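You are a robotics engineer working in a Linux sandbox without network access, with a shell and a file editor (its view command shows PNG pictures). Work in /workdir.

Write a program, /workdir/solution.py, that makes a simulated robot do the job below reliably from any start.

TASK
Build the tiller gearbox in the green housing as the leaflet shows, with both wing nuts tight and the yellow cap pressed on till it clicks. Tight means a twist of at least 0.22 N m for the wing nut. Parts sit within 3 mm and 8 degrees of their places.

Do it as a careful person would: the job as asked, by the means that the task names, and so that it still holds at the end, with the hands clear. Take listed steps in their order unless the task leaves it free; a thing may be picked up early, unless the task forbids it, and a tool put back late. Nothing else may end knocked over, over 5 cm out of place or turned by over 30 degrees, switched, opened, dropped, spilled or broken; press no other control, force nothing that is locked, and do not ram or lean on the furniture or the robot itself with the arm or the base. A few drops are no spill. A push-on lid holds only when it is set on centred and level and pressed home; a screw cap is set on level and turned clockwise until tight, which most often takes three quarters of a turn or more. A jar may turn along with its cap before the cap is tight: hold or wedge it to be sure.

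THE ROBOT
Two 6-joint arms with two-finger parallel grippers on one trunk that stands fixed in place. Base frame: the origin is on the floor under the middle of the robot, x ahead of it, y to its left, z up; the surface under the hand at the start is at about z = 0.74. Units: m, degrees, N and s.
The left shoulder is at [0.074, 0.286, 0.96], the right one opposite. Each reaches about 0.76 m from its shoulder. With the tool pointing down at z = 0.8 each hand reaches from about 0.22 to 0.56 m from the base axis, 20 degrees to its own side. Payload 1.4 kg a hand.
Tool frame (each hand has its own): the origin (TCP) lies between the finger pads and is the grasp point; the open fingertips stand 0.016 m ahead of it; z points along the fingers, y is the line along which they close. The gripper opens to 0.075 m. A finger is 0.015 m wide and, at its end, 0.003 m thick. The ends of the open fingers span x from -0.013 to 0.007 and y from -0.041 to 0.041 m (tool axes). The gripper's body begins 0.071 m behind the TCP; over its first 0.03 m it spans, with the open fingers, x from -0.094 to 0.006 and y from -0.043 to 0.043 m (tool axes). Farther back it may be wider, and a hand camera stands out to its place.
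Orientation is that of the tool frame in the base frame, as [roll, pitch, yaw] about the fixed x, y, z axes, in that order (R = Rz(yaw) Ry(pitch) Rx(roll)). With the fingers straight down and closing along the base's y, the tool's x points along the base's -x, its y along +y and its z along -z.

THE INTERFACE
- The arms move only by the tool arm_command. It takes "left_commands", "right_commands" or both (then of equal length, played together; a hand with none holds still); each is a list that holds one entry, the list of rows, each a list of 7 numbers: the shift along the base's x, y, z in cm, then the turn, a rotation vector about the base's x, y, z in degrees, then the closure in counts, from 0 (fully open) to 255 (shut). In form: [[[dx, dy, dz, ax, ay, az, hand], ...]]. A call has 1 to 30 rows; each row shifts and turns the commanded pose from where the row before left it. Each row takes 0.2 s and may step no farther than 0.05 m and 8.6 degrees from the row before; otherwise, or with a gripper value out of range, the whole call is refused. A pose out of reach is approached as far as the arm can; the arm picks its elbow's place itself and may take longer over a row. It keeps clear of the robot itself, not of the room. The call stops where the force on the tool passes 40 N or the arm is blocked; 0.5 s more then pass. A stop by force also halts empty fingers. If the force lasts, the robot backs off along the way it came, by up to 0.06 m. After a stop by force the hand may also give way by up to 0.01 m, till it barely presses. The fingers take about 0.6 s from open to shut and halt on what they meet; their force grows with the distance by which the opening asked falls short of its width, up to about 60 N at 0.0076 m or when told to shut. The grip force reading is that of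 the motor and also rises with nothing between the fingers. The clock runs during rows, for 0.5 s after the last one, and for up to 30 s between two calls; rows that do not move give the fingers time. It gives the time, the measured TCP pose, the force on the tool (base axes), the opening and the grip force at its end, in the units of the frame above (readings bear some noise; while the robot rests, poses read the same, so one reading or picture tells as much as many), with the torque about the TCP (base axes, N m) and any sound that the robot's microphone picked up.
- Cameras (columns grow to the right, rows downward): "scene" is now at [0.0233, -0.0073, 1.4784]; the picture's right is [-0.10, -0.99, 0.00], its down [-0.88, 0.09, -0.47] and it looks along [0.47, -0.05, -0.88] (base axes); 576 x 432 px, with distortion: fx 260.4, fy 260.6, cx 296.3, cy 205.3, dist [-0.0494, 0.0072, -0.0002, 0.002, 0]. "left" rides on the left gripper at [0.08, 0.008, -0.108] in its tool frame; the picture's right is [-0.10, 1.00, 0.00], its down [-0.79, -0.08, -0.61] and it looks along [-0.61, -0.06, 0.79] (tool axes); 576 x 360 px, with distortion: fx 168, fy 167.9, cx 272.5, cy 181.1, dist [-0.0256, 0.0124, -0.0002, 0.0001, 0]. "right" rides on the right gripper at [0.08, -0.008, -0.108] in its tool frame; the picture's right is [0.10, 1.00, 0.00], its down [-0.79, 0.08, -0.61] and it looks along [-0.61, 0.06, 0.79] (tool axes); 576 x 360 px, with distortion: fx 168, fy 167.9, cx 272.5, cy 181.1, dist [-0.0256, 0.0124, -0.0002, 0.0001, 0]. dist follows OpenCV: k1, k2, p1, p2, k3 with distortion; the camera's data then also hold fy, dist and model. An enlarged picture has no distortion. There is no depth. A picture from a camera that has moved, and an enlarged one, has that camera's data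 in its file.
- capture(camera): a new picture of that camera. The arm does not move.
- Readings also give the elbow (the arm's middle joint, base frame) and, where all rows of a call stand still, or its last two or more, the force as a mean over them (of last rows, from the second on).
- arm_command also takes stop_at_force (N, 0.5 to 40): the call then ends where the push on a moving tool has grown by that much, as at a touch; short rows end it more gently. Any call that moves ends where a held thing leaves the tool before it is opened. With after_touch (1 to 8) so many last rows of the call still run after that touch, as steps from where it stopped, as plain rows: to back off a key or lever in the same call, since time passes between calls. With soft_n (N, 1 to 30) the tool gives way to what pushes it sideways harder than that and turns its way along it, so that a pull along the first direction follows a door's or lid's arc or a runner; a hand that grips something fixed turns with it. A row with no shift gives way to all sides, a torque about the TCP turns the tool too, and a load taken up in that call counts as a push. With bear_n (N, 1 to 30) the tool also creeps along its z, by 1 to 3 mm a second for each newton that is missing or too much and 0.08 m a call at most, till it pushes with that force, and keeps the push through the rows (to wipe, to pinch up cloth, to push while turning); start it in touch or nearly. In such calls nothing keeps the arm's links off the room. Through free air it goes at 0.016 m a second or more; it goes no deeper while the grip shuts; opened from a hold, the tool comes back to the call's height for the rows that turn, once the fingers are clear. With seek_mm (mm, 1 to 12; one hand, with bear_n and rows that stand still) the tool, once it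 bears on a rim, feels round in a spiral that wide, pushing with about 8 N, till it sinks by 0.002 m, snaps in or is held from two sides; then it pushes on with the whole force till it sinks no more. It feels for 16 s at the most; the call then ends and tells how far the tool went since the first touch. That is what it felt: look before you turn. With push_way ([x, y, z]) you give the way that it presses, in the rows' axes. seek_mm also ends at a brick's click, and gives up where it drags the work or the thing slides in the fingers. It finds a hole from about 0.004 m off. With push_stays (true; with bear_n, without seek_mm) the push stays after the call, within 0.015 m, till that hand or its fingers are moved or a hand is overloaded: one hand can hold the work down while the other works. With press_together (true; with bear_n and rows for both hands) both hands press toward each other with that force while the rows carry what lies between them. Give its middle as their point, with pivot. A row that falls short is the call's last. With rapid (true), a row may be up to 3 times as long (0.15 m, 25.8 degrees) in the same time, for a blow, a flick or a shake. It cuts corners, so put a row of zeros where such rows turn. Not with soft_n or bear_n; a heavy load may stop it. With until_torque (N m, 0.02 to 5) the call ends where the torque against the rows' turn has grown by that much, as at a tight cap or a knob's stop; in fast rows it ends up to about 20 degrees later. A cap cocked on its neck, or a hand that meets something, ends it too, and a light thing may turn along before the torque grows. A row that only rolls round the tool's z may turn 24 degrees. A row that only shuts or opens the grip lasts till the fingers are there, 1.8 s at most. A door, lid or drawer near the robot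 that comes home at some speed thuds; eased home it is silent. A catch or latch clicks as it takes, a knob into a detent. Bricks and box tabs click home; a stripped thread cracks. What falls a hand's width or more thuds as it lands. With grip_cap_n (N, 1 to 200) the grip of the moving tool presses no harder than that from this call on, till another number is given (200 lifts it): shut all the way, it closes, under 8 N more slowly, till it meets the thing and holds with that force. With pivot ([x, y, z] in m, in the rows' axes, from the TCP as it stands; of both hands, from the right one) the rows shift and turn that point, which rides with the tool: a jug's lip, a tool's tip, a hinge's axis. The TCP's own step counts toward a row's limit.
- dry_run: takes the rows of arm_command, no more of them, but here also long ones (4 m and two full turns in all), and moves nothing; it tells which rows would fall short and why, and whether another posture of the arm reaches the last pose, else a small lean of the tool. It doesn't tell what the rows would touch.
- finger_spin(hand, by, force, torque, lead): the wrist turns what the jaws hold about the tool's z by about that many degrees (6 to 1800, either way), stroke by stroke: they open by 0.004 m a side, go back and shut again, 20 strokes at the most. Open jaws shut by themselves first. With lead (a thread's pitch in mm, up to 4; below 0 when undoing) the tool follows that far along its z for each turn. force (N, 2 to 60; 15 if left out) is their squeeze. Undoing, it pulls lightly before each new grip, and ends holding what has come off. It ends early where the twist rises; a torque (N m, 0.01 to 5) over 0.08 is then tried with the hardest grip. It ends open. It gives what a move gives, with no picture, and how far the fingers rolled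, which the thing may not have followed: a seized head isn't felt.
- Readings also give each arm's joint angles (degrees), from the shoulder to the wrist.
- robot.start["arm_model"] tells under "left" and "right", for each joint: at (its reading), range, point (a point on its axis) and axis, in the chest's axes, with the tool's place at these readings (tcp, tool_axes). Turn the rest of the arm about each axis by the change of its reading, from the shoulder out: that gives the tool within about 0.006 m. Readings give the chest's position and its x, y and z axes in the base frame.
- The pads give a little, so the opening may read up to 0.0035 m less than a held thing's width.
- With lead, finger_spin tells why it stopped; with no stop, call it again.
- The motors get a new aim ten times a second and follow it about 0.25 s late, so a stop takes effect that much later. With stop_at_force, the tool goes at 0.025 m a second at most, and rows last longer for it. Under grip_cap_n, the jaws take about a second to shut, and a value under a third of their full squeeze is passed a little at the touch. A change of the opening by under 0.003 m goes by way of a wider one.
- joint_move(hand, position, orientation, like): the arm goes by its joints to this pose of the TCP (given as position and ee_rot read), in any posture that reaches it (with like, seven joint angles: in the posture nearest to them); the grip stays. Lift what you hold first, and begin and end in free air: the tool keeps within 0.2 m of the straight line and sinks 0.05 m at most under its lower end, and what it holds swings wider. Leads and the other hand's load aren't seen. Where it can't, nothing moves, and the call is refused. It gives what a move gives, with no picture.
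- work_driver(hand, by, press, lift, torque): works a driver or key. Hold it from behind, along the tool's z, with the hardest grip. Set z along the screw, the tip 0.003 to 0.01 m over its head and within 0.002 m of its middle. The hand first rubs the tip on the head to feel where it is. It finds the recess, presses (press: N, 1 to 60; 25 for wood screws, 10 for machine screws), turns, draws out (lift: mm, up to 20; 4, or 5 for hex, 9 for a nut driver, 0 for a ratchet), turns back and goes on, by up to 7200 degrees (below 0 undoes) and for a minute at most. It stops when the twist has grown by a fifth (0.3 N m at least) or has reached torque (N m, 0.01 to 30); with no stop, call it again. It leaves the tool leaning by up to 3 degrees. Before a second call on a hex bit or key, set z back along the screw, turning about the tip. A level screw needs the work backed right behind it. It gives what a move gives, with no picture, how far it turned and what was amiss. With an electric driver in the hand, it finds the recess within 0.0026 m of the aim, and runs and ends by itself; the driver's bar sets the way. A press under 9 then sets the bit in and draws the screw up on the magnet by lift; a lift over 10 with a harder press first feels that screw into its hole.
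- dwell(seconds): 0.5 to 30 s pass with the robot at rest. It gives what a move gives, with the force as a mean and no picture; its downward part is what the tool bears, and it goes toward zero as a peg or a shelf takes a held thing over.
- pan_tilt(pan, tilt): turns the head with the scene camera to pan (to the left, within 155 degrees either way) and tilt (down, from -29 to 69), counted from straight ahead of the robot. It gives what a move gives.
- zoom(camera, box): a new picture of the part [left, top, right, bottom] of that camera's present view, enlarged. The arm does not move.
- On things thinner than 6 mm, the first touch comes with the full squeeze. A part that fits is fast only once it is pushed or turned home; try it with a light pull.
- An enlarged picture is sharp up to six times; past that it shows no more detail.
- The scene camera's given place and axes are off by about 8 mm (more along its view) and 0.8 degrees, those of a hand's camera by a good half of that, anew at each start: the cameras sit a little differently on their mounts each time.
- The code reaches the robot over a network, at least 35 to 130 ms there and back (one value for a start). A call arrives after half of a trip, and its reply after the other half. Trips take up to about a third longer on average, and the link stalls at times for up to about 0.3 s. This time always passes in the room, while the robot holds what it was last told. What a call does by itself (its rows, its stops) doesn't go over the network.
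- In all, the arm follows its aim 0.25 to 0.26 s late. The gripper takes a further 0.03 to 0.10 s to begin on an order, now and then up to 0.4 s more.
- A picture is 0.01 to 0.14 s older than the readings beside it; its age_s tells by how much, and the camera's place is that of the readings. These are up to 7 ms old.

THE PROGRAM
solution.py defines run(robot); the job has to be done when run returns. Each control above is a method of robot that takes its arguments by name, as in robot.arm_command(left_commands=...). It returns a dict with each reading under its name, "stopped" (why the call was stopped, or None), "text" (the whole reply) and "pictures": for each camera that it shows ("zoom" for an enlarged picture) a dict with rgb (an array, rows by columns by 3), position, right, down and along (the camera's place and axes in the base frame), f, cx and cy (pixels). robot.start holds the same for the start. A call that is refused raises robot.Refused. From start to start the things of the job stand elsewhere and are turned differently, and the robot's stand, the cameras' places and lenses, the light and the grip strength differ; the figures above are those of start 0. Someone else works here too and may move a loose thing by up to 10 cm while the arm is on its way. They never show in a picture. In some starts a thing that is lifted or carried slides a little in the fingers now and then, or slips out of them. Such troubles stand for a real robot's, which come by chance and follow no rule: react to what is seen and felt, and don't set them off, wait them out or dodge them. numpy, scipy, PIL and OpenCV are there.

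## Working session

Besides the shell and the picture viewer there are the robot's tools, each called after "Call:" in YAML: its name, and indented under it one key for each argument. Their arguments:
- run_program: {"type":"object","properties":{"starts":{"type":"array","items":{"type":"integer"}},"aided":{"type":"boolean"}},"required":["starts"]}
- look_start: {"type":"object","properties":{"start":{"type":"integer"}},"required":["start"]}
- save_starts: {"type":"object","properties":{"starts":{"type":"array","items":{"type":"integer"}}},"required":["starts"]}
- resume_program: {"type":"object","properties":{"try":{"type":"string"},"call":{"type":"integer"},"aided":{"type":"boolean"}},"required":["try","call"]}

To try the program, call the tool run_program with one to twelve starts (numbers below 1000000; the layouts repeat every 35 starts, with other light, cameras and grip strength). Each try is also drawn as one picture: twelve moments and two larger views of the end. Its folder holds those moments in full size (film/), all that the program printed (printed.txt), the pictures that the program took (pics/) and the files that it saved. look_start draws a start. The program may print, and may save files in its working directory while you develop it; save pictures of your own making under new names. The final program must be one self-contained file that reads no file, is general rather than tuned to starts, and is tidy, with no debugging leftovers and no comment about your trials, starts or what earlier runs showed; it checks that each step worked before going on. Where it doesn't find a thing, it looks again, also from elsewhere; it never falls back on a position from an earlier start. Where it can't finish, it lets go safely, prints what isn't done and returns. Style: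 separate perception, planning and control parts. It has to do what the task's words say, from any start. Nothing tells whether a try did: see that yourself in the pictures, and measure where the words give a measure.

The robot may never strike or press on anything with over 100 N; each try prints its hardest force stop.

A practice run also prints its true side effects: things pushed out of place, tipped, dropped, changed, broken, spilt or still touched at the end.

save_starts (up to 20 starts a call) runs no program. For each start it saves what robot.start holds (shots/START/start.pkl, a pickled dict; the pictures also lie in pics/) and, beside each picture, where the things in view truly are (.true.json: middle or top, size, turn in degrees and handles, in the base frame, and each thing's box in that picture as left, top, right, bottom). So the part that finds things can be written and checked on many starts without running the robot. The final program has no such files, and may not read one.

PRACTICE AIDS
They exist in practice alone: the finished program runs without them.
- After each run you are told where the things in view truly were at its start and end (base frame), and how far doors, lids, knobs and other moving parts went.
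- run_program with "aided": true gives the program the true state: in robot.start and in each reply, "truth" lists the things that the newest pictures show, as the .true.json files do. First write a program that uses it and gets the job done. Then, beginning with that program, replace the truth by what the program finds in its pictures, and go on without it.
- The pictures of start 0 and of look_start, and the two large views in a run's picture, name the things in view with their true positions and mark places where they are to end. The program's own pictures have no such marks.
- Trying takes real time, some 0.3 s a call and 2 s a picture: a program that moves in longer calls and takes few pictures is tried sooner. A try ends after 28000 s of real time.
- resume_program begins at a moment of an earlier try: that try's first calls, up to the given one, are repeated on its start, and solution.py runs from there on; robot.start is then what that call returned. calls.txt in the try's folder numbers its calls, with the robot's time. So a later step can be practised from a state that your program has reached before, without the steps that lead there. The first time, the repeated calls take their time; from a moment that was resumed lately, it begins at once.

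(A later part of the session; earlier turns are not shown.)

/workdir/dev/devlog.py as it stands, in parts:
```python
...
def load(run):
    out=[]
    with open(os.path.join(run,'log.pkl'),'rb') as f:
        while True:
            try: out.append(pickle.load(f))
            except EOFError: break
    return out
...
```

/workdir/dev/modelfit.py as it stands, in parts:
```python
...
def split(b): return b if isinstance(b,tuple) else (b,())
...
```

```bash
cd /workdir; cat src/g_planner.py; cat dev/t4.py; cat dev/t10.py; cat dev/r4.py; ls keep; cat /tmp/t10.txt
```

```text
# ======================================================================================
# Planning: grips and ways
# ======================================================================================

SPINS, PITCHES = np.arange(0, 360, 15.0), np.arange(-180, 180, 5.0)
BACK_OFF, LIFT, NUT_OPENING = 0.035, 0.03, 0.05
LONG_STROKE, SHORT_STROKE = 195, 120


@functools.lru_cache(None)
def probes(opening_mm):
    return Gripper(opening_mm * MM).probes()


def hand_room(tools, opening, things, enough=0.012):
    """How far the hand stays from things at each pose."""
    points, room = probes(round(opening / MM))
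    gripper, robot = points[:, 0] < 0.01, Thing(ROBOT_MARGIN, pose(TABLE_Z * UP))
    return np.minimum(clearance(spread(tools, points), things, room, enough),
                      clearance(spread(tools, points[gripper][::2]), [robot], room[gripper][::2], enough))


@functools.lru_cache(None)
def own_costs(kind, hold):
    """For each pitch, the cost of a hold: high at the pads' edge, infinite where the fingers strike the part."""
    grips = hold.grips((hold.spins or (90,))[:1], PITCHES)[0]
    room = kind.shape.distance(spread(grips, probes(round(hold.opening / MM - 4))[0])).min(-1)
    x, _, z = np.moveaxis(spread(np.linalg.inv(grips), hold.line) / MM, -1, 0)
    inside = np.min([FRONT_X - x, TIP_Z - z, (x - np.interp(-z, -FINGER[:, 0], FINGER[:, 1])) / 1.37], axis=0).max(-1)
    costs = hold.cost + (np.maximum(5.5 - inside, 0) / 1.2) ** 2 * (kind is not GASKET)
    return np.where((room > 0.6 * MM) & (PITCHES >= hold.pitches[0]) & (PITCHES <= hold.pitches[1]), costs, np.inf)


def on_table(kind, R, spot):
    """The pose of a part that touches the table with its middle over a spot."""
    height = -((kind.skin - kind.shape.middle) @ R[2]).min()
    return pose(np.r_[spot[:2], TABLE_Z + height] - R @ kind.shape.middle, R)


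def come_to_rest(kind, T):
    """How a part will lie after it is let go on the table."""
    tilt = min((0, *kind.tilts), key=lambda tilt: abs(tilt - angle_between(T[:3, 2], UP)))
    axis = turn(UP, heading(T[:3, 2])) @ turn([0, 1, 0], tilt) @ UP
    return on_table(kind, swing(T[:3, 2], axis) @ T[:3, :3], apply(T, kind.shape.middle))


class Transfer:
    """One way to move a part: the arm, the hold, the grip in the part's frame and the part's pose at the end.

    stroke: by how many degrees the hand can turn the part clockwise from there. seat: None if it goes to the table.
    """

    def __init__(self, part, arm, hold, grip, goal, cost, stroke):
        self.part, self.arm, self.hold, self.grip, self.goal = part, arm, hold, grip, goal
        self.cost, self.stroke, self.seat = cost, stroke, None


class Planner:
    """Chooses grips and ways that the arms can reach and that keep clear of all on the bench."""

    def __init__(self, bench, arms):
        self.bench, self.arms = bench, arms
        self.whim, self.dice, self.rated = 0.0, np.random.default_rng(0), {}

    def others(self, part):
        return [thing for thing in self.bench.things + self.bench.walls if thing is not part]

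    def rate(self, part, tools, opening, rise, drop=0.0, wanted=True):
        """The cost, for each arm, of holding a part with the tool at each pose and rising with it.

        A random share of `whim` is added, so that a step that has failed is tried in another way.
        """
        lean = np.degrees(np.arccos(np.clip(-tools[..., 2, 2], -1, 1)))
        chosen = (lean < 66) & wanted
        tools, costs = tools[chosen], np.full((len(self.arms), *lean.shape), np.inf)
        poses = np.array([tools, backed(tools, BACK_OFF), raised(tools, rise)])
        slack = np.array([arm.kinematics.slack(arm.solve(poses)).min(0) for arm in self.arms])
        rated = np.where(slack > 2.5, (np.maximum(20 - slack, 0) / 11) ** 2 + 2 * np.maximum(5 - slack, 0), np.inf)
        reached = np.isfinite(rated).any(0)
        room = hand_room(raised(poses[:, reached], drop), opening, self.others(part), 0.008).min(0) / MM
        rated[:, reached] += np.where(room > -1.5, 3 / (room.clip(0) + 1) + 5 * np.maximum(0.6 - room, 0), np.inf)
        costs[:, chosen] = rated + (lean[chosen] / 28) ** 2 + self.whim * self.dice.random(rated.shape) ** 0.3
        return costs

    def rate_spins(self, part, hold, goal, opening, rise, drop):
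        """The costs of holding a part at its goal for all spins and pitches, remembered while one move is planned."""
        key = (part, *hold.at, *hold.pad, goal.tobytes(), opening)
        if key not in self.rated:
            self.rated[key] = self.rate(part, goal @ hold.grips(SPINS, PITCHES), opening, rise, drop)
        return self.rated[key]

    def transfers(self, part, T, goals, rise=LIFT, drop=0.0, any_spin=False, stroke=0):
        """For each goal that can be reached, the cheapest way to take a part there from the pose T.

        With any_spin the part may end turned about its axis. With a stroke, the open hand must be able to turn that far.
        """
        best = {}
        for hold in HOLDS[part.kind]:
            if hold.cost and any(plan.cost < 3 + hold.cost for plan in best.values()):
                break
            # The first spin keeps the fingers level on a leaning part.
            spins = hold.spins or SPINS + (heading(T[2, :2]) if abs(T[2, 2]) < 0.99 else 0)
            grips, opening, own = hold.grips(spins, PITCHES), hold.opening, own_costs(part.kind, hold)
            picks = self.rate(part, T @ grips, opening, LIFT, wanted=np.isfinite(own)) + own
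            free = any_spin and hold.axes[2, 2] == 1
            for k, goal in enumerate(goals if np.isfinite(picks).any() else ()):
                if free:
                    places = self.rate_spins(part, hold, goal, NUT_OPENING if stroke else opening, rise, drop)
                    places = np.max([np.roll(places, n, axis=1) for n in range(stroke // 15 + 1)], axis=0)
                    totals = picks[:, :, None] + places[:, None]
                else:
                    totals = (picks + self.rate(part, goal @ grips, opening, rise, drop, np.isfinite(picks).any(0)))[:, :, None]
                arm, first, last, pitch = np.unravel_index(totals.argmin(), totals.shape)
                if totals.min() < (best[k].cost if k in best else np.inf):
                    end = goal @ spun(SPINS[last] - spins[first]) if free else goal
                    best[k] = Transfer(part, self.arms[arm], hold, grips[first, pitch], end, totals.min(), stroke)
        return sorted(best.values(), key=lambda plan: plan.cost)

    def to_seat(self, part, T, seat):
        """The best way to take a part from the pose T straight to its seat, or None."""
        goals = [self.bench.housing.T @ seat.T @ spun(spin) for spin in seat.spins or (0,)]
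        plans = [plan for stroke in ((LONG_STROKE, SHORT_STROKE) if seat.kind is NUT else (0,))
                 for plan in self.transfers(part, T, goals, seat.travel + 0.012, seat.drop, seat.spins is None, stroke)]
        for plan in plans:
            plan.seat, plan.cost = seat, plan.cost + 5 * (plan.stroke == SHORT_STROKE)
        return min(plans, key=lambda plan: plan.cost, default=None)

    def free_spots(self, part):
        """A few roomy places on the table that both arms, or one of them, reach with ease."""
        grid = apply(self.bench.housing.T, [(x, y, 0.005) for x in np.arange(-0.45, 0.46, 0.02) for y in np.arange(-0.18, 0.15, 0.02)])
        room = clearance(grid[:, None], self.others(part), enough=0.15, floor=0) - part.shape.extent.min()
        crowding = np.where((room > 0.014) & (grid[:, 0] > 0.2), 0.06 / room.clip(0.01), np.inf)
        strain = np.array([((np.linalg.norm((grid - arm.kinematics.base)[:, :2], axis=1) - 0.33) / 0.1) ** 2 for arm in self.arms])
        spots = []
        for costs in (strain.max(0), *strain, strain.max(0)):
            costs = costs + crowding + sum(9.0 * (np.linalg.norm(grid - spot, axis=1) < 0.07) for spot in spots)
            spots += [grid[costs.argmin()]] if np.isfinite(costs.min()) else []
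        return spots

    def to_table(self, part, R, any_spin):
        """Ways to put a part down on a free spot, with the attitude R turned to any heading."""
        kind, level = part.kind, abs(R[2, 2]) > 0.99
        headings = [0] if level and any_spin else np.arange(0, 360, 30)
        goals = [on_table(kind, turn(UP, angle) @ R, spot) for spot in self.free_spots(part) for angle in headings]
        goals = [T for T in goals if clearance(apply(T, kind.skin), self.others(part), floor=0) > 0.008]
        return self.transfers(part, part.T, goals, any_spin=any_spin)

    def steps_aside(self, part):
        """Ways to put a part down so that it is easier to take: upright, else on its side, else as it lies."""
        kind = part.kind
        if part.tilt < 30:
            yield self.to_table(part, np.eye(3), kind.period < 90)
        if 8 < part.tilt < 130:
            yield self.to_table(part, np.eye(3), True)
        if part.tilt > 130:
            yield self.to_table(part, turn([0, 1, 0], 100), True)
        if part.tilt > 30:
            yield self.to_table(part, come_to_rest(kind, part.T)[:3, :3], False)

    def by_way_of_table(self, part, seat):
        """The best first step for a part that has to be put down on its way, with the cost of the whole way."""
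        best = None
        for rank, steps in enumerate(self.steps_aside(part)):
            for step in steps[:30]:
                if best and step.cost + 4 > best.cost:
                    break
                then = self.to_seat(part, come_to_rest(part.kind, step.goal), seat)
                step.cost += 2 + then.cost if then else 50 + 20 * rank
                best = step if not best or step.cost < best.cost else best
                if then and then.cost < 4:
                    return best
        return best

    def next_move(self, seat):
        """What to move next so that a seat gets filled: its part, or else something that is in that part's way."""
        parts, self.rated = [part for part in self.bench.loose if part.kind is seat.kind], {}
        plans = list(filter(None, (self.to_seat(part, part.T, seat) for part in parts)))
        if all(plan.cost > 7 for plan in plans) and seat.kind is not GASKET:
            plans += filter(None, (self.by_way_of_table(part, seat) for part in parts))
        for part in parts if not plans else ():
            for other in self.bench.loose:
                if other.kind not in (seat.kind, GASKET) and clearance(part.middle[None], [other], enough=0.06, floor=0) < 0.06:
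                    plans += next(filter(None, self.steps_aside(other)), [])[:1]
        if not plans:
            raise Trouble("no hand can take the " + seat.kind.name + " to its place")
        return min(plans, key=lambda plan: plan.cost)

    def resting_place(self, arm, part, held, source):
        """Where a part can be put down as it sits in the hand: where it came from, or on a free spot."""
        kind, angles = part.kind, np.arange(0, 360, 30)
        tilt = 0 if kind.plain is kind.shape else kind.tilts[0]
        goals = [on_table(kind, turn(UP, a) @ turn([0, 1, 0], tilt) @ turn(UP, spin), spot)
                 for spot in self.free_spots(part) for a in angles for spin in (angles if tilt else [0])]
        goals = [T for T in goals if clearance(apply(T, kind.skin), self.others(part), floor=0) > 0.008]
        if kind in (GASKET, COVER) or not goals:
            return source
        costs = self.rate(part, np.array(goals) @ inv(held), arm.opening + 8 * MM, LIFT, 2 * MM)[self.arms.index(arm)]
        return goals[costs.argmin()] if np.isfinite(costs.min()) else source

    def viewpoints(self, point, distance):
        """Tool poses from which a hand's camera looks down on a point past the fingers, and their costs for each arm."""
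        sight, mount = turn([0, 1, 0], -16) @ UP, self.arms[0].mount[:3, 3]
        rotations = [tool_rotation(yaw, pitch) for yaw in np.arange(0, 360, 30) for pitch in (-15, 0, 15, 30)]
        tools = np.array([pose(point - R @ (distance * sight + mount), R) for R in rotations])
        return tools, self.rate(None, tools, 0.075, 0) + [(angle_between(R @ sight, -UP) / 15) ** 2 for R in rotations]

    def lookout(self, point):
        """An arm, and a pose from which it overlooks the table round a point; None if there is none."""
        tools, costs = self.viewpoints(point, 0.29)
        arm, k = np.unravel_index(costs.argmin(), costs.shape)
        return (self.arms[arm], tools[k]) if np.isfinite(costs.min()) else None

    def vantage(self, arm, point):
        """A pose from which an arm sees a point close by, and from another side than now."""
        tools, costs = self.viewpoints(point, 0.2)
        turned = np.array([angle_between(T[:3, 0], arm.T[:3, 0]) for T in tools])
        return tools[(costs[self.arms.index(arm)] + 20 * (turned < 45) + 2 * self.dice.random(len(tools))).argmin()]

    def opening(self, part, tool, hold):
        """The widest useful opening with which the fingers get round a hold."""
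        narrow = hand_room(tool, hold.opening, self.others(part), 0.003)
        for opening in np.arange(hold.width + 18 * MM, hold.opening, -4 * MM):
            if hand_room(tool, opening, self.others(part), 0.003) > narrow - 0.3 * MM:
                return opening
        return hold.opening

    def lifted(self, arm, T, z):
        """Joint angles for the pose T brought up to a height, and drawn toward the shoulder if need be."""
        T = raised(T, max(z - T[2, 3], 0))
        inward = unit((arm.kinematics.base - T[:3, 3]) * [1, 1, 0])
        options = arm.solve(np.array([shifted(T, inward * d) for d in np.arange(0, 0.15, 0.01)]))
        return options[np.argmax(np.minimum(arm.kinematics.slack(options), 5))]

    def route(self, arm, goal, opening, part=None, held=None):
        """Poses that lead the tool to a goal: up, across by the joints, and down. `held` is the part's pose in the hand."""
        start = arm.T
        things = self.others(part)
        best = None
        for z in min(start[2, 3], goal[2, 3]) + np.arange(0, 0.26, 0.02):
            ends = np.array([self.lifted(arm, T, z) for T in (start, goal)])
            if np.isnan(ends).any():
                continue
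            rows = 1 + int(max(np.degrees(np.abs(ends[1] - ends[0])).max() / 6, gap(*arm.true_pose(ends))[0] / 0.03))
            across = arm.true_pose(np.linspace(*ends, 3 * rows + 1))
            room = hand_room(across, opening, things, 0.016).min()
            if held is not None:
                room = min(room, clearance(spread(across @ held, part.kind.skin), things, enough=0.016).min())
            if best is None or room > best[0] + MM:
                best = room, across
            if room > 0.015:
                break
        if best is None or best[0] < 0.002:
            raise Trouble("there is no clear way")
        return [*best[1][::3], goal]
"""t4.py KEY... : survey on recorded pictures. KEY = run prefix such as 026_start12 ; 'a','b' = halves of all"""
from vis import *
import time,pickle,os,glob
use(globals()); LOG=lambda *a:None
NAMES={'flanged bush':'bush','dowel pin':'dowel','red housing gasket':'gasket','gear cover':'cover','yellow blanking cap':'cap'}
ALL=[f'007_start{k}' for k in range(12)]+[f'026_start{k}' for k in (12,13,14,15,16,17,18,19,39,46)]+['025_start2']
class FakeHead(Head):
    def __init__(s,run):
        L=load(run); Z=[e for e in L if e[1]=='zoom' and e[2]['camera']=='scene']; Z=Z[-16:] if '007' in run else Z[:22]
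        s.pics=[pic(run,e) for e in Z]; s.pose=stated_pose(s.pics[-1]); s.truth={}
        for e in (L if '025' not in run else load('/workdir/runs/007_start2')):
            for t in e[3].get('truth',[]): s.truth[t['name'],tuple(np.round(t['centre'],2))]=t
        s.truth=list(s.truth.values())
        wood=wood_tint(pic(run,next(e for e in L[::-1] if e[1]=='capture' and e[2]['camera']=='scene')) if any(e[1]=='capture' for e in L) else s.pics[0])
        for q in s.pics: q['wood']=wood
    def look(s,point,half_width):
        p=apply(inv(s.pose),point); f=288*p[2]/half_width
        cost=[np.linalg.norm((p[:2]/p[2]*q['f']+[q['cx'],q['cy']])/[576,432]-0.5)+abs(np.log(q['f']/f))*0.7 for q in s.pics]
        return View(s.pics[int(np.argmin(cost))],s.pose)
def survey(key):
    head=FakeHead('/workdir/runs/'+key); return Survey(head),head
def report(b,truth):
    big=[(p.middle-t['centre']) for p in b.parts for t in truth if NAMES.get(t['name'],t['name'])==p.kind.name and p.kind in (COVER,PINION,OUTPUT,DOUBLE,GASKET)]
    offset=np.median(big,axis=0)*[1,1,0]
    out=[]; left=list(b.parts); bad=[]
    for t in truth:
        n=NAMES.get(t['name'],t['name'])
        if 'leaf' in n or 'tin' in n or 'carton' in n: continue
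        at=np.array(t['centre'])+offset
        c=[p for p in left if p.kind.name==n and np.linalg.norm(p.middle-at)<0.015]
        if not c: out.append(f'MISSED {n} {t["centre"]} {t.get("tilt")}'); bad.append(at); continue
        p=c[0]; left.remove(p); dz=(p.middle-at)[2]; tt=t.get("tilt") or 0
        o=(f'(tilt {p.tilt:.0f}/{tt})' if abs(p.tilt-tt)>8 or tt>8 else '')+(f'(yaw)' if n=='cover' and abs(wrap(heading(p.T[:3,0])-t['yaw']))>5 else '')+(f'(dz {dz*1e3:.0f})' if abs(dz)>0.004 else '')
        if o or p.score<p.kind.sure: out.append(f'{n[:3]}{p.score*100:.0f}'+o); bad+=[at] if abs(p.tilt-tt)>8 else []
    return ' '.join(out+[f'FALSE {p.kind.name} {p.middle.round(3)} {p.score:.2f} tilt {p.tilt:.0f}' for p in left]),bad+[p.middle for p in left]
if __name__=='__main__':
  keys=ALL[::2] if sys.argv[1]=='a' else ALL[1::2] if sys.argv[1]=='b' else sys.argv[1:]
  for key in keys:
    t0=time.time(); s,head=survey(key); t1=time.time(); doubtful,spots=s.look_round(); b=s.bench
    text,bad=report(b,head.truth)
    print(key,f'{t1-t0:.0f}s {time.time()-t1:.0f}s spots {len(spots)}',text,flush=True)
    for k,p in enumerate(bad):
        v=b.furnish(head.look(p,0.16)); im=overlay(v,[(t.shape,t.T) for t in b.parts],2); c=(v.project(p)*2).astype(int)
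        for _,u in seeds(v,b.things): cv2.circle(im,tuple((u*2).astype(int).tolist()),5,(255,0,0),1)
        im=cv2.copyMakeBorder(im,140,140,140,140,cv2.BORDER_CONSTANT)[max(c[1],0):c[1]+280,max(c[0],0):c[0]+280]
        if im.size: cv2.putText(im:=im.copy(),key,(3,14),0,0.5,(255,255,0),1); save(f'/workdir/view/d{key}_{k}.png',im)
"""t10.py KEY...: all candidates for all seeds -> keep/cand_KEY.pkl"""
from t4 import *
import t4
keys=ALL[::2] if sys.argv[1]=='a' else ALL[1::2] if sys.argv[1]=='b' else ALL if sys.argv[1]=='all' else sys.argv[1:]
for key in keys:
    t0=time.time(); s,head=survey(key); b=s.bench; wide=s.wide_views()
    for kind in (GASKET,COVER): b.detect_large(wide,kind)
    T=[(NAMES.get(t['name'],t['name']),np.array(t['centre']),t.get('tilt') or 0) for t in head.truth]
    off=np.median([p.middle-c for p in b.parts for n,c,_ in T if n==p.kind.name],axis=0)*[1,1,0]
    tiles=[b.furnish(head.look(p,0.16)).for_parts(b.things) for p in s.TILES]; out=[]
    for v,px in b.open_seeds(tiles):
        spot=v.on_level(px,0.76)
        near=[n for n,c,_ in T for k in SMALL_KINDS if k.name==n and np.linalg.norm((c+off-spot)[:2])<k.shape.reach+0.012]
        for kind in SMALL_KINDS:
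            for tilt in (0,*kind.tilts):
                if near and tilt and kind.name not in near and kind.plain is not kind.shape: continue
                p=b.try_seed(b.furnish(v),kind,px,tilt)
                if p:
                    hit=[(tuple(c.round(3)),tt) for n,c,tt in T if n==kind.name and np.linalg.norm(c+off-p.middle)<0.011]
                    out.append(dict(kind=kind.name,tried=tilt,tilt=p.tilt,score=p.score,at=p.middle,hit=hit,near=near,T=p.T))
    pickle.dump((T,out),open(f'/workdir/keep/cand_{key}.pkl','wb')); print(key,time.time()-t0,flush=True)
import sys,pickle,time; sys.path.insert(0,'/workdir/dev')
import vis; vis.use(globals()); LOG=lambda *a:None
D=pickle.load(open('keep/fits_027.pkl','rb')); rng=np.random.default_rng(0); rows={}
for d in D:
    kind=eval(d['kind'])
    if kind in (GASKET,COVER) or d['who']=='look' and d['n']%3: continue
    view=View(d['picture'],d['pose'],None,d['wood']); view.blockers=[(eval(s),T) for s,T in d['blockers']]
    scale=view.scale_at(d['T'][:3,3])*MM; los=unit(d['T'][:3,3]-view.eye); r=[scale]
    for target in (99,4.5,3.2,2.4):
        v=view.reduced(round(scale/target,1))
        f=follow_part(v,kind,d['guess'],d['within'],d['sigma'])
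        bad=max(fit_part([v],kind,shifted(d['T'],view.pose[:3,:3]@[7*MM*np.cos(a),7*MM*np.sin(a),0]),d['sigma']/3,spans=(3,2)).score for a in (0.5,2.5,4.5))
        r+=[f.score,bad,(f.T[:3,3]-d['T'][:3,3])@los/MM]
    rows.setdefault((d['who'],d['kind']),[]).append(r)
    if kind is DOWEL: print(d['n'],np.round(r,2))
np.set_printoptions(precision=2,suppress=True,linewidth=200)
for k,r in rows.items():
    r=np.array(r); print(k,len(r),'scale %.1f'%r[:,0].mean(),'| '.join('%.2f min %.2f bad %.2f d %.1f '%(r[:,j].mean(),r[:,j].min(),r[:,j+1].mean(),np.sqrt((r[:,j+2]**2).mean())) for j in (1,4,7,10)))
cand_007_start0.pkl
cand_007_start1.pkl
cand_007_start10.pkl
cand_007_start11.pkl
cand_007_start2.pkl
cand_007_start3.pkl
cand_007_start4.pkl
cand_007_start5.pkl
cand_007_start6.pkl
cand_007_start7.pkl
cand_007_start8.pkl
cand_007_start9.pkl
cand_026_start12.pkl
cand_026_start13.pkl
cand_026_start14.pkl
cand_026_start15.pkl
cand_026_start16.pkl
cand_026_start17.pkl
cand_026_start18.pkl
cand_026_start19.pkl
fits_027.pkl
nutviews.pkl
src_024
src_025
007_start0 237.80991911888123
007_start1 396.0973355770111
007_start2 219.82046675682068
007_start3 372.46874380111694
007_start4 194.29802107810974
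007_start5 200.6055920124054
007_start6 191.42187643051147
007_start7 269.56055974960327
007_start8 204.58680534362793
007_start9 169.8989930152893
007_start10 316.90003514289856
007_start11 371.6640064716339
026_start12 150.2250738143921
026_start13 231.38064575195312
026_start14 323.9497175216675
026_start15 287.8153483867645
026_start16 164.69921565055847
026_start17 199.22654366493225
026_start18 217.97375106811523
026_start19 170.97333598136902
```

```bash
cd /workdir; cat > dev/t11.py <<'E'
import pickle,glob,numpy as np
true={};false={}
for f in sorted(glob.glob('/workdir/keep/cand_*.pkl')):
    T,C=pickle.load(open(f,'rb')); key=f.split('cand_')[1][:-4].split('_')[1][5:]
    for n,c,tt in T:
        if n in('bush','dowel','wing nut','cap','input pinion','double gear','output gear'):
            s=[d['score'] for d in C if d['kind']==n and any(np.allclose(h[0],c,atol=1e-3) for h in d['hit']) and min(abs(d['tilt']-tt),abs(180-d['tilt']-tt) if n=='dowel' else 99)<12]
            true.setdefault(n,[]).append((round(max(s,default=0),2),key,round(tt)))
    for d in C:
        if not d['hit']: false.setdefault(d['kind'],[]).append((round(d['score'],2),key,round(d['tilt']),tuple(d['at'][:2].round(2).tolist()),','.join(x[:3] for x in d['near'])))
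for n in true:
    print(n,'median',np.median([t[0] for t in true[n]]),'LOW',sorted(true[n])[:7])
    print('   FALSE',sorted(false.get(n,[]),reverse=True)[:8])
    print('   FALSE far',sorted([f for f in false.get(n,[]) if not f[4]],reverse=True)[:5])
E
python3 dev/t11.py | sed 's/np.float64//g'
```

```text
bush median 0.67 LOW [(0.6, '0', 0), (0.6, '2', 0), (0.61, '15', 0), (0.61, '8', 0), (0.62, '6', 0), (0.62, '9', 0), (0.63, '13', 0)]
   FALSE [(0.44, '13', 180, (0.34, -0.11), 'bus'), (0.43, '13', 71, (0.54, -0.18), 'bus'), (0.41, '14', 70, (0.44, -0.33), 'bus'), (0.41, '1', 71, (0.56, -0.13), 'bus'), (np.float32(0.4), '19', 70, (0.54, -0.17), 'bus'), (0.4, '16', 75, (0.58, -0.14), 'bus'), (0.39, '8', 179, (0.3, -0.43), 'bus'), (0.39, '5', 179, (0.58, 0.0), 'bus')]
   FALSE far [(0.34, '14', 77, (0.22, -0.51), ''), (0.33, '14', 77, (0.22, -0.35), ''), (np.float32(0.32), '1', 75, (0.21, -0.24), ''), (np.float32(0.31), '14', 77, (0.17, 0.36), ''), (0.3, '14', 76, (0.21, -0.35), '')]
input pinion median 0.635 LOW [(0.52, '2', 0), (0.55, '12', 0), (0.57, '16', 0), (0.59, '4', 0), (0.6, '0', 0), (0.6, '15', 0), (0.6, '18', 0)]
   FALSE [(0.45, '1', 67, (0.18, -0.32), ''), (0.43, '7', 104, (0.18, 0.18), ''), (0.43, '7', 104, (0.18, 0.18), ''), (0.42, '7', 104, (0.18, 0.18), ''), (0.42, '7', 104, (0.18, 0.18), ''), (0.39, '13', 92, (0.75, -0.03), ''), (0.38, '1', 93, (0.18, -0.26), ''), (0.37, '14', 99, (0.18, -0.39), '')]
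   FALSE far [(0.45, '1', 67, (0.18, -0.32), ''), (0.43, '7', 104, (0.18, 0.18), ''), (0.43, '7', 104, (0.18, 0.18), ''), (0.42, '7', 104, (0.18, 0.18), ''), (0.42, '7', 104, (0.18, 0.18), '')]
double gear median 0.66 LOW [(0.44, '15', 36), (0.49, '11', 53), (0.6, '16', 0), (0.6, '7', 0), (0.62, '17', 0), (0.63, '13', 0), (0.64, '0', 0)]
   FALSE [(0.45, '14', 3, (0.35, -0.37), 'out'), (0.45, '1', 78, (0.18, -0.21), ''), (0.45, '1', 78, (0.18, -0.22), ''), (0.43, '14', 4, (0.35, -0.37), 'out'), (0.43, '14', 2, (0.36, -0.37), 'out'), (0.43, '1', 78, (0.18, -0.3), ''), (0.43, '1', 78, (0.18, -0.3), ''), (0.43, '1', 78, (0.18, -0.3), '')]
   FALSE far [(0.45, '1', 78, (0.18, -0.21), ''), (0.45, '1', 78, (0.18, -0.22), ''), (0.43, '1', 78, (0.18, -0.3), ''), (0.43, '1', 78, (0.18, -0.3), ''), (0.43, '1', 78, (0.18, -0.3), '')]
output gear median 0.575 LOW [(0.47, '2', 60), (0.5, '4', 0), (0.51, '16', 0), (0.53, '1', 0), (0.54, '7', 0), (0.55, '13', 0), (0.56, '17', 0)]
   FALSE [(0.39, '1', 78, (0.18, -0.22), ''), (0.39, '1', 78, (0.18, -0.22), ''), (0.38, '1', 78, (0.18, -0.3), ''), (0.37, '1', 78, (0.18, -0.3), ''), (0.37, '1', 78, (0.18, -0.3), ''), (0.35, '14', 77, (0.18, 0.2), ''), (0.35, '14', 77, (0.18, 0.2), ''), (np.float32(0.34), '7', 77, (0.18, 0.2), '')]
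   FALSE far [(0.39, '1', 78, (0.18, -0.22), ''), (0.39, '1', 78, (0.18, -0.22), ''), (0.38, '1', 78, (0.18, -0.3), ''), (0.37, '1', 78, (0.18, -0.3), ''), (0.37, '1', 78, (0.18, -0.3), '')]
dowel median 0.69 LOW [(0, '4', 0), (0, '6', 0), (0.41, '4', 90), (0.5, '18', 90), (0.56, '2', 0), (0.57, '8', 0), (0.59, '5', 0)]
   FALSE [(0.72, '6', 0, (0.55, -0.46), 'dow'), (0.66, '16', 91, (0.6, -0.38), 'dow'), (0.65, '14', 90, (0.5, -0.4), 'dow'), (0.58, '18', 92, (0.5, -0.58), 'dow'), (0.57, '6', 90, (0.56, -0.47), 'dow'), (0.55, '13', 91, (0.65, -0.02), 'dow'), (0.54, '17', 50, (0.66, 0.07), ''), (0.54, '14', 90, (0.4, -0.49), 'dow')]
   FALSE far [(0.54, '17', 50, (0.66, 0.07), ''), (0.49, '3', 90, (0.66, -0.15), ''), (0.49, '3', 51, (0.66, -0.16), ''), (0.49, '15', 51, (0.64, -0.13), ''), (0.48, '7', 90, (0.18, 0.3), '')]
wing nut median 0.63 LOW [(0, '19', 0), (0.52, '7', 0), (0.53, '0', 0), (0.57, '1', 0), (0.59, '1', 0), (0.59, '7', 0), (0.6, '10', 0)]
   FALSE [(0.41, '5', 116, (0.25, -0.09), 'bus'), (0.41, '2', 117, (0.51, -0.12), 'out'), (0.41, '11', 111, (0.6, -0.35), 'dou'), (0.4, '11', 107, (0.62, -0.35), 'dou'), (0.4, '11', 107, (0.62, -0.35), 'dou'), (0.4, '11', 107, (0.62, -0.35), 'dou'), (0.39, '11', 180, (0.62, -0.36), 'dou'), (0.39, '11', 180, (0.62, -0.36), 'dou')]
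   FALSE far [(0.34, '14', 103, (0.18, -0.32), ''), (0.3, '8', 110, (0.65, -0.19), ''), (0.3, '3', 105, (0.67, -0.15), ''), (np.float32(0.29), '7', 113, (0.61, -0.43), ''), (0.29, '12', 180, (0.38, -0.66), '')]
cap median 0.665 LOW [(0.61, '18', 19), (0.62, '1', 1), (0.62, '13', 0), (0.62, '16', 0), (0.63, '10', 22), (0.64, '11', 23), (0.64, '9', 0)]
   FALSE [(0.5, '9', 30, (0.38, -0.33), 'cap'), (0.37, '12', 1, (0.31, -0.45), 'bus'), (0.37, '1', 1, (0.56, -0.13), 'bus'), (0.36, '2', 32, (0.58, -0.19), 'cap'), (0.36, '2', 32, (0.58, -0.19), 'cap'), (0.35, '5', 0, (0.25, -0.3), 'bus'), (0.35, '4', 23, (0.18, -0.14), 'bus'), (0.35, '4', 1, (0.38, -0.41), 'bus')]
   FALSE far [(0.18, '11', 27, (0.22, 0.3), ''), (0.18, '11', 27, (0.22, 0.3), ''), (0.17, '11', 27, (0.22, 0.3), ''), (0.17, '11', 27, (0.22, 0.3), ''), (np.float32(0.13), '6', 179, (0.32, 0.27), '')]
```

```bash
cd /workdir; pkill -f t10.py; cat dev/ed.py; cat src/b_solids.py | sed -n 1,140p
```

```text
def sub(fn,a,b,n=1):
    fn='/workdir/'+fn; s=open(fn).read(); assert a in s,(fn,a); open(fn,'w').write(s.replace(a,b,n))
def between(fn,a,b,new):
    """replace from the start of a up to (not including) b; b=None: to the end"""
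    fn='/workdir/'+fn; s=open(fn).read(); i=s.index(a); j=len(s) if b is None else s.index(b,i+1); open(fn,'w').write(s[:i]+new+s[j:])


# ======================================================================================
# Shapes of the things
# ======================================================================================

class Solid:
    """An upright prism: all points from `bore` to `r` away from a centred rectangle. Given in mm.

    `edges` names the edges that show in pictures: t and b the outer rims at top and bottom, i and j the
    inner ones, s the outline of the side; T and B are rims that show only as part of the outline.
    """

    def __init__(self, r, z0, z1, at=(0, 0), half=(0, 0), bore=0.0, edges="tbis"):
        self.r, self.z0, self.z1, self.bore = r * MM, z0 * MM, z1 * MM, bore * MM
        self.at, self.half = np.array(at) * MM, np.array(half) * MM
        self.edges = edges if bore else edges.replace("i", "")

    def radial(self, xy):
        x, y = np.abs(xy[..., 0] - self.at[0]) - self.half[0], np.abs(xy[..., 1] - self.at[1]) - self.half[1]
        return np.hypot(np.maximum(x, 0), np.maximum(y, 0)) + np.minimum(np.maximum(x, y), 0)

    def distance(self, points):
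        """Distance of points from the solid; not above zero inside."""
        radial = self.radial(points[..., :2])
        across = np.maximum(radial - self.r, self.bore - radial) if self.bore else radial - self.r
        along = np.maximum(points[..., 2] - self.z1, self.z0 - points[..., 2])
        return np.where((across > 0) & (along > 0), np.hypot(across, along), np.maximum(across, along))

    def hides(self, points, eye, skin=0.15 * MM):
        """Whether the solid lies between the eye and each point."""
        ray = eye - points
        rise = np.where(np.abs(ray[:, 2]) < 1e-9, 1e-9, ray[:, 2])
        a, b = (self.z0 + skin - points[:, 2]) / rise, (self.z1 - skin - points[:, 2]) / rise
        first, last = np.maximum(np.minimum(a, b), 0), np.minimum(np.maximum(a, b), 1)
        flat = ray[:, :2]
        nearest = ((self.at - points[:, :2]) * flat).sum(1) / np.maximum((flat * flat).sum(1), 1e-12)
        steps = np.linspace(0, 1, 8 if self.half.any() else 2)
        t = np.c_[first[:, None] + (last - first)[:, None] * steps, np.clip(nearest, first, last)]
        radial = self.radial(points[:, None, :2] + t[..., None] * flat[:, None])
        through = radial.min(1) < self.r - skin
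        if self.bore:
            through &= radial.max(1) > self.bore + skin
        return (first < last) & through

    def rim(self, radius, z, step):
        """Points and tangents all round at one radius and height."""
        hx, hy = self.half
        n_arc = 0 if radius < 0.6 * MM else max(3, int(radius * np.pi / 2 / step))
        n_x, n_y = int(2 * hx / step), int(2 * hy / step)
        points, tangents = [], []
        for k, (sx, sy) in enumerate(((1, 1), (-1, 1), (-1, -1), (1, -1))):
            a = (k + (np.arange(n_arc) + 0.5) / max(n_arc, 1)) * np.pi / 2
            points.append(np.c_[sx * hx + radius * np.cos(a), sy * hy + radius * np.sin(a)])
            tangents.append(np.c_[-np.sin(a), np.cos(a)])
            n = n_x if k % 2 == 0 else n_y
            s = (np.arange(n) + 0.5) / max(n, 1) * 2 - 1
            if k % 2 == 0:
                points.append(np.c_[s * hx, np.full(n, sy * (hy + radius))])
            else:
                points.append(np.c_[np.full(n, sx * (hx + radius)), s * hy])
            tangents.append(np.tile([-sy, 0] if k % 2 == 0 else [0, sx], (n, 1)))
        points, tangents = np.vstack(points) + self.at, np.vstack(tangents)
        return np.c_[points, np.full(len(points), z)], np.c_[tangents, np.zeros(len(points))]

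    def outline(self, eye, step):
        """Points on the two lines where the side of a round solid turns away from the eye."""
        to_eye = eye[:2] - self.at
        distance = np.linalg.norm(to_eye)
        if distance < 1.2 * self.r or self.half.any():
            return np.zeros((0, 3))
        a = np.arctan2(to_eye[1], to_eye[0]) + np.array([1, -1]) * np.arccos(self.r / distance)
        n = max(1, int((self.z1 - self.z0) / step))
        z = self.z0 + (np.arange(n) + 0.5) / n * (self.z1 - self.z0)
        xy = self.at + self.r * np.c_[np.cos(a), np.sin(a)]
        return np.c_[np.repeat(xy, n, 0), np.tile(z, 2)]


def plate_edges(outline, frame, thickness, across=()):
    """Edges of a flat plate in mm, each as start, end and the normals of the two faces that meet there.

    The outline runs anticlockwise in the frame's xy plane; `across` lists corners whose cross edge shows.
    """
    corners = np.c_[outline, np.zeros(len(outline))]
    sides = np.diff(corners, axis=0)
    normals = np.cross(sides, UP) / np.linalg.norm(sides, axis=1, keepdims=True)
    edges = []
    for a, b, normal in zip(corners, corners[1:], normals):
        edges += [(a, b, normal, -UP), (a + UP * thickness, b + UP * thickness, normal, UP)]
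    edges += [(corners[k], corners[k] + UP * thickness, normals[k - 1], normals[k]) for k in across]
    return [(apply(frame, a), apply(frame, b), frame[:3, :3] @ m, frame[:3, :3] @ n) for a, b, m, n in edges]


class Shape:
    """A rigid thing made of solids, with the edges that a camera sees of it."""

    def __init__(self, solids, step=1.5, lines=()):
        self.solids, self.step, self.yellow = solids, step * MM, False
        rows = [np.zeros((0, 13))]
        for s in solids:
            for key in s.edges.replace("s", ""):
                at_top = key in "tTi"
                p, t = s.rim(s.bore if key in "ij" else s.r, s.z1 if at_top else s.z0, self.step)
                face = np.tile(UP if at_top else -UP, (len(p), 1))
                free = np.ones(len(p), bool)
                for other in solids:
                    if other is not s:
                        free &= other.distance(p - face * 0.3 * MM) > -0.1 * MM
                side = np.cross(t, UP) * (-1 if key in "ij" else 1)
                rows.append(np.c_[p, t, side, face, np.full(len(p), key.isupper())][free])
        for a, b, first, second in lines:
            n = max(1, int(np.linalg.norm(b - a) / step))
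            p = (a + (np.arange(n)[:, None] + 0.5) / n * (b - a)) * MM
            rows.append(np.c_[p, np.tile(np.r_[unit(b - a), first, second, 0], (n, 1))])
        rows = np.vstack(rows)
        self.points, self.tangents, self.faces = rows[:, :3], rows[:, 3:6], rows[:, 6:12].reshape(-1, 2, 3)
        self.outline_only = rows[:, 12] > 0
        self.bottom, self.top = min(s.z0 for s in solids), max(s.z1 for s in solids)
        self.middle = np.array([0, 0, (self.bottom + self.top) / 2])
        self.extent = np.max([np.abs(s.at) + s.half + s.r for s in solids], axis=0)
        self.radius = max(np.linalg.norm(np.abs(s.at) + s.half) + s.r for s in solids)
        self.reach = np.hypot(self.radius, (self.top - self.bottom) / 2)
        self.balls = np.array([(*s.at, (s.z0 + s.z1) / 2, np.hypot(np.linalg.norm(s.half) + s.r, (s.z1 - s.z0) / 2))
                               for s in solids])

    def distance(self, points, enough=1.0):
        """Distance of points from the shape, up to `enough`."""
        least, (x, y, z) = np.full(points.shape[:-1], enough), np.ascontiguousarray(np.moveaxis(points, -1, 0))
        for s in self.solids:
            (x0, y0), (x1, y1) = s.at - s.half - s.r - enough, s.at + s.half + s.r + enough
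            near = (z < s.z1 + enough) & (z > s.z0 - enough) & (x > x0) & (x < x1) & (y > y0) & (y < y1)
            least[near] = np.minimum(least[near], s.distance(points[near]))
        return least

    def hides(self, points, eye, skin=0.15 * MM):
        hidden = np.zeros(len(points), bool)
        if len(points):
            middle = points.mean(0)
            spread, sight = np.linalg.norm(points - middle, axis=1).max(), eye - middle
            offsets = self.balls[:, :3] - middle
```

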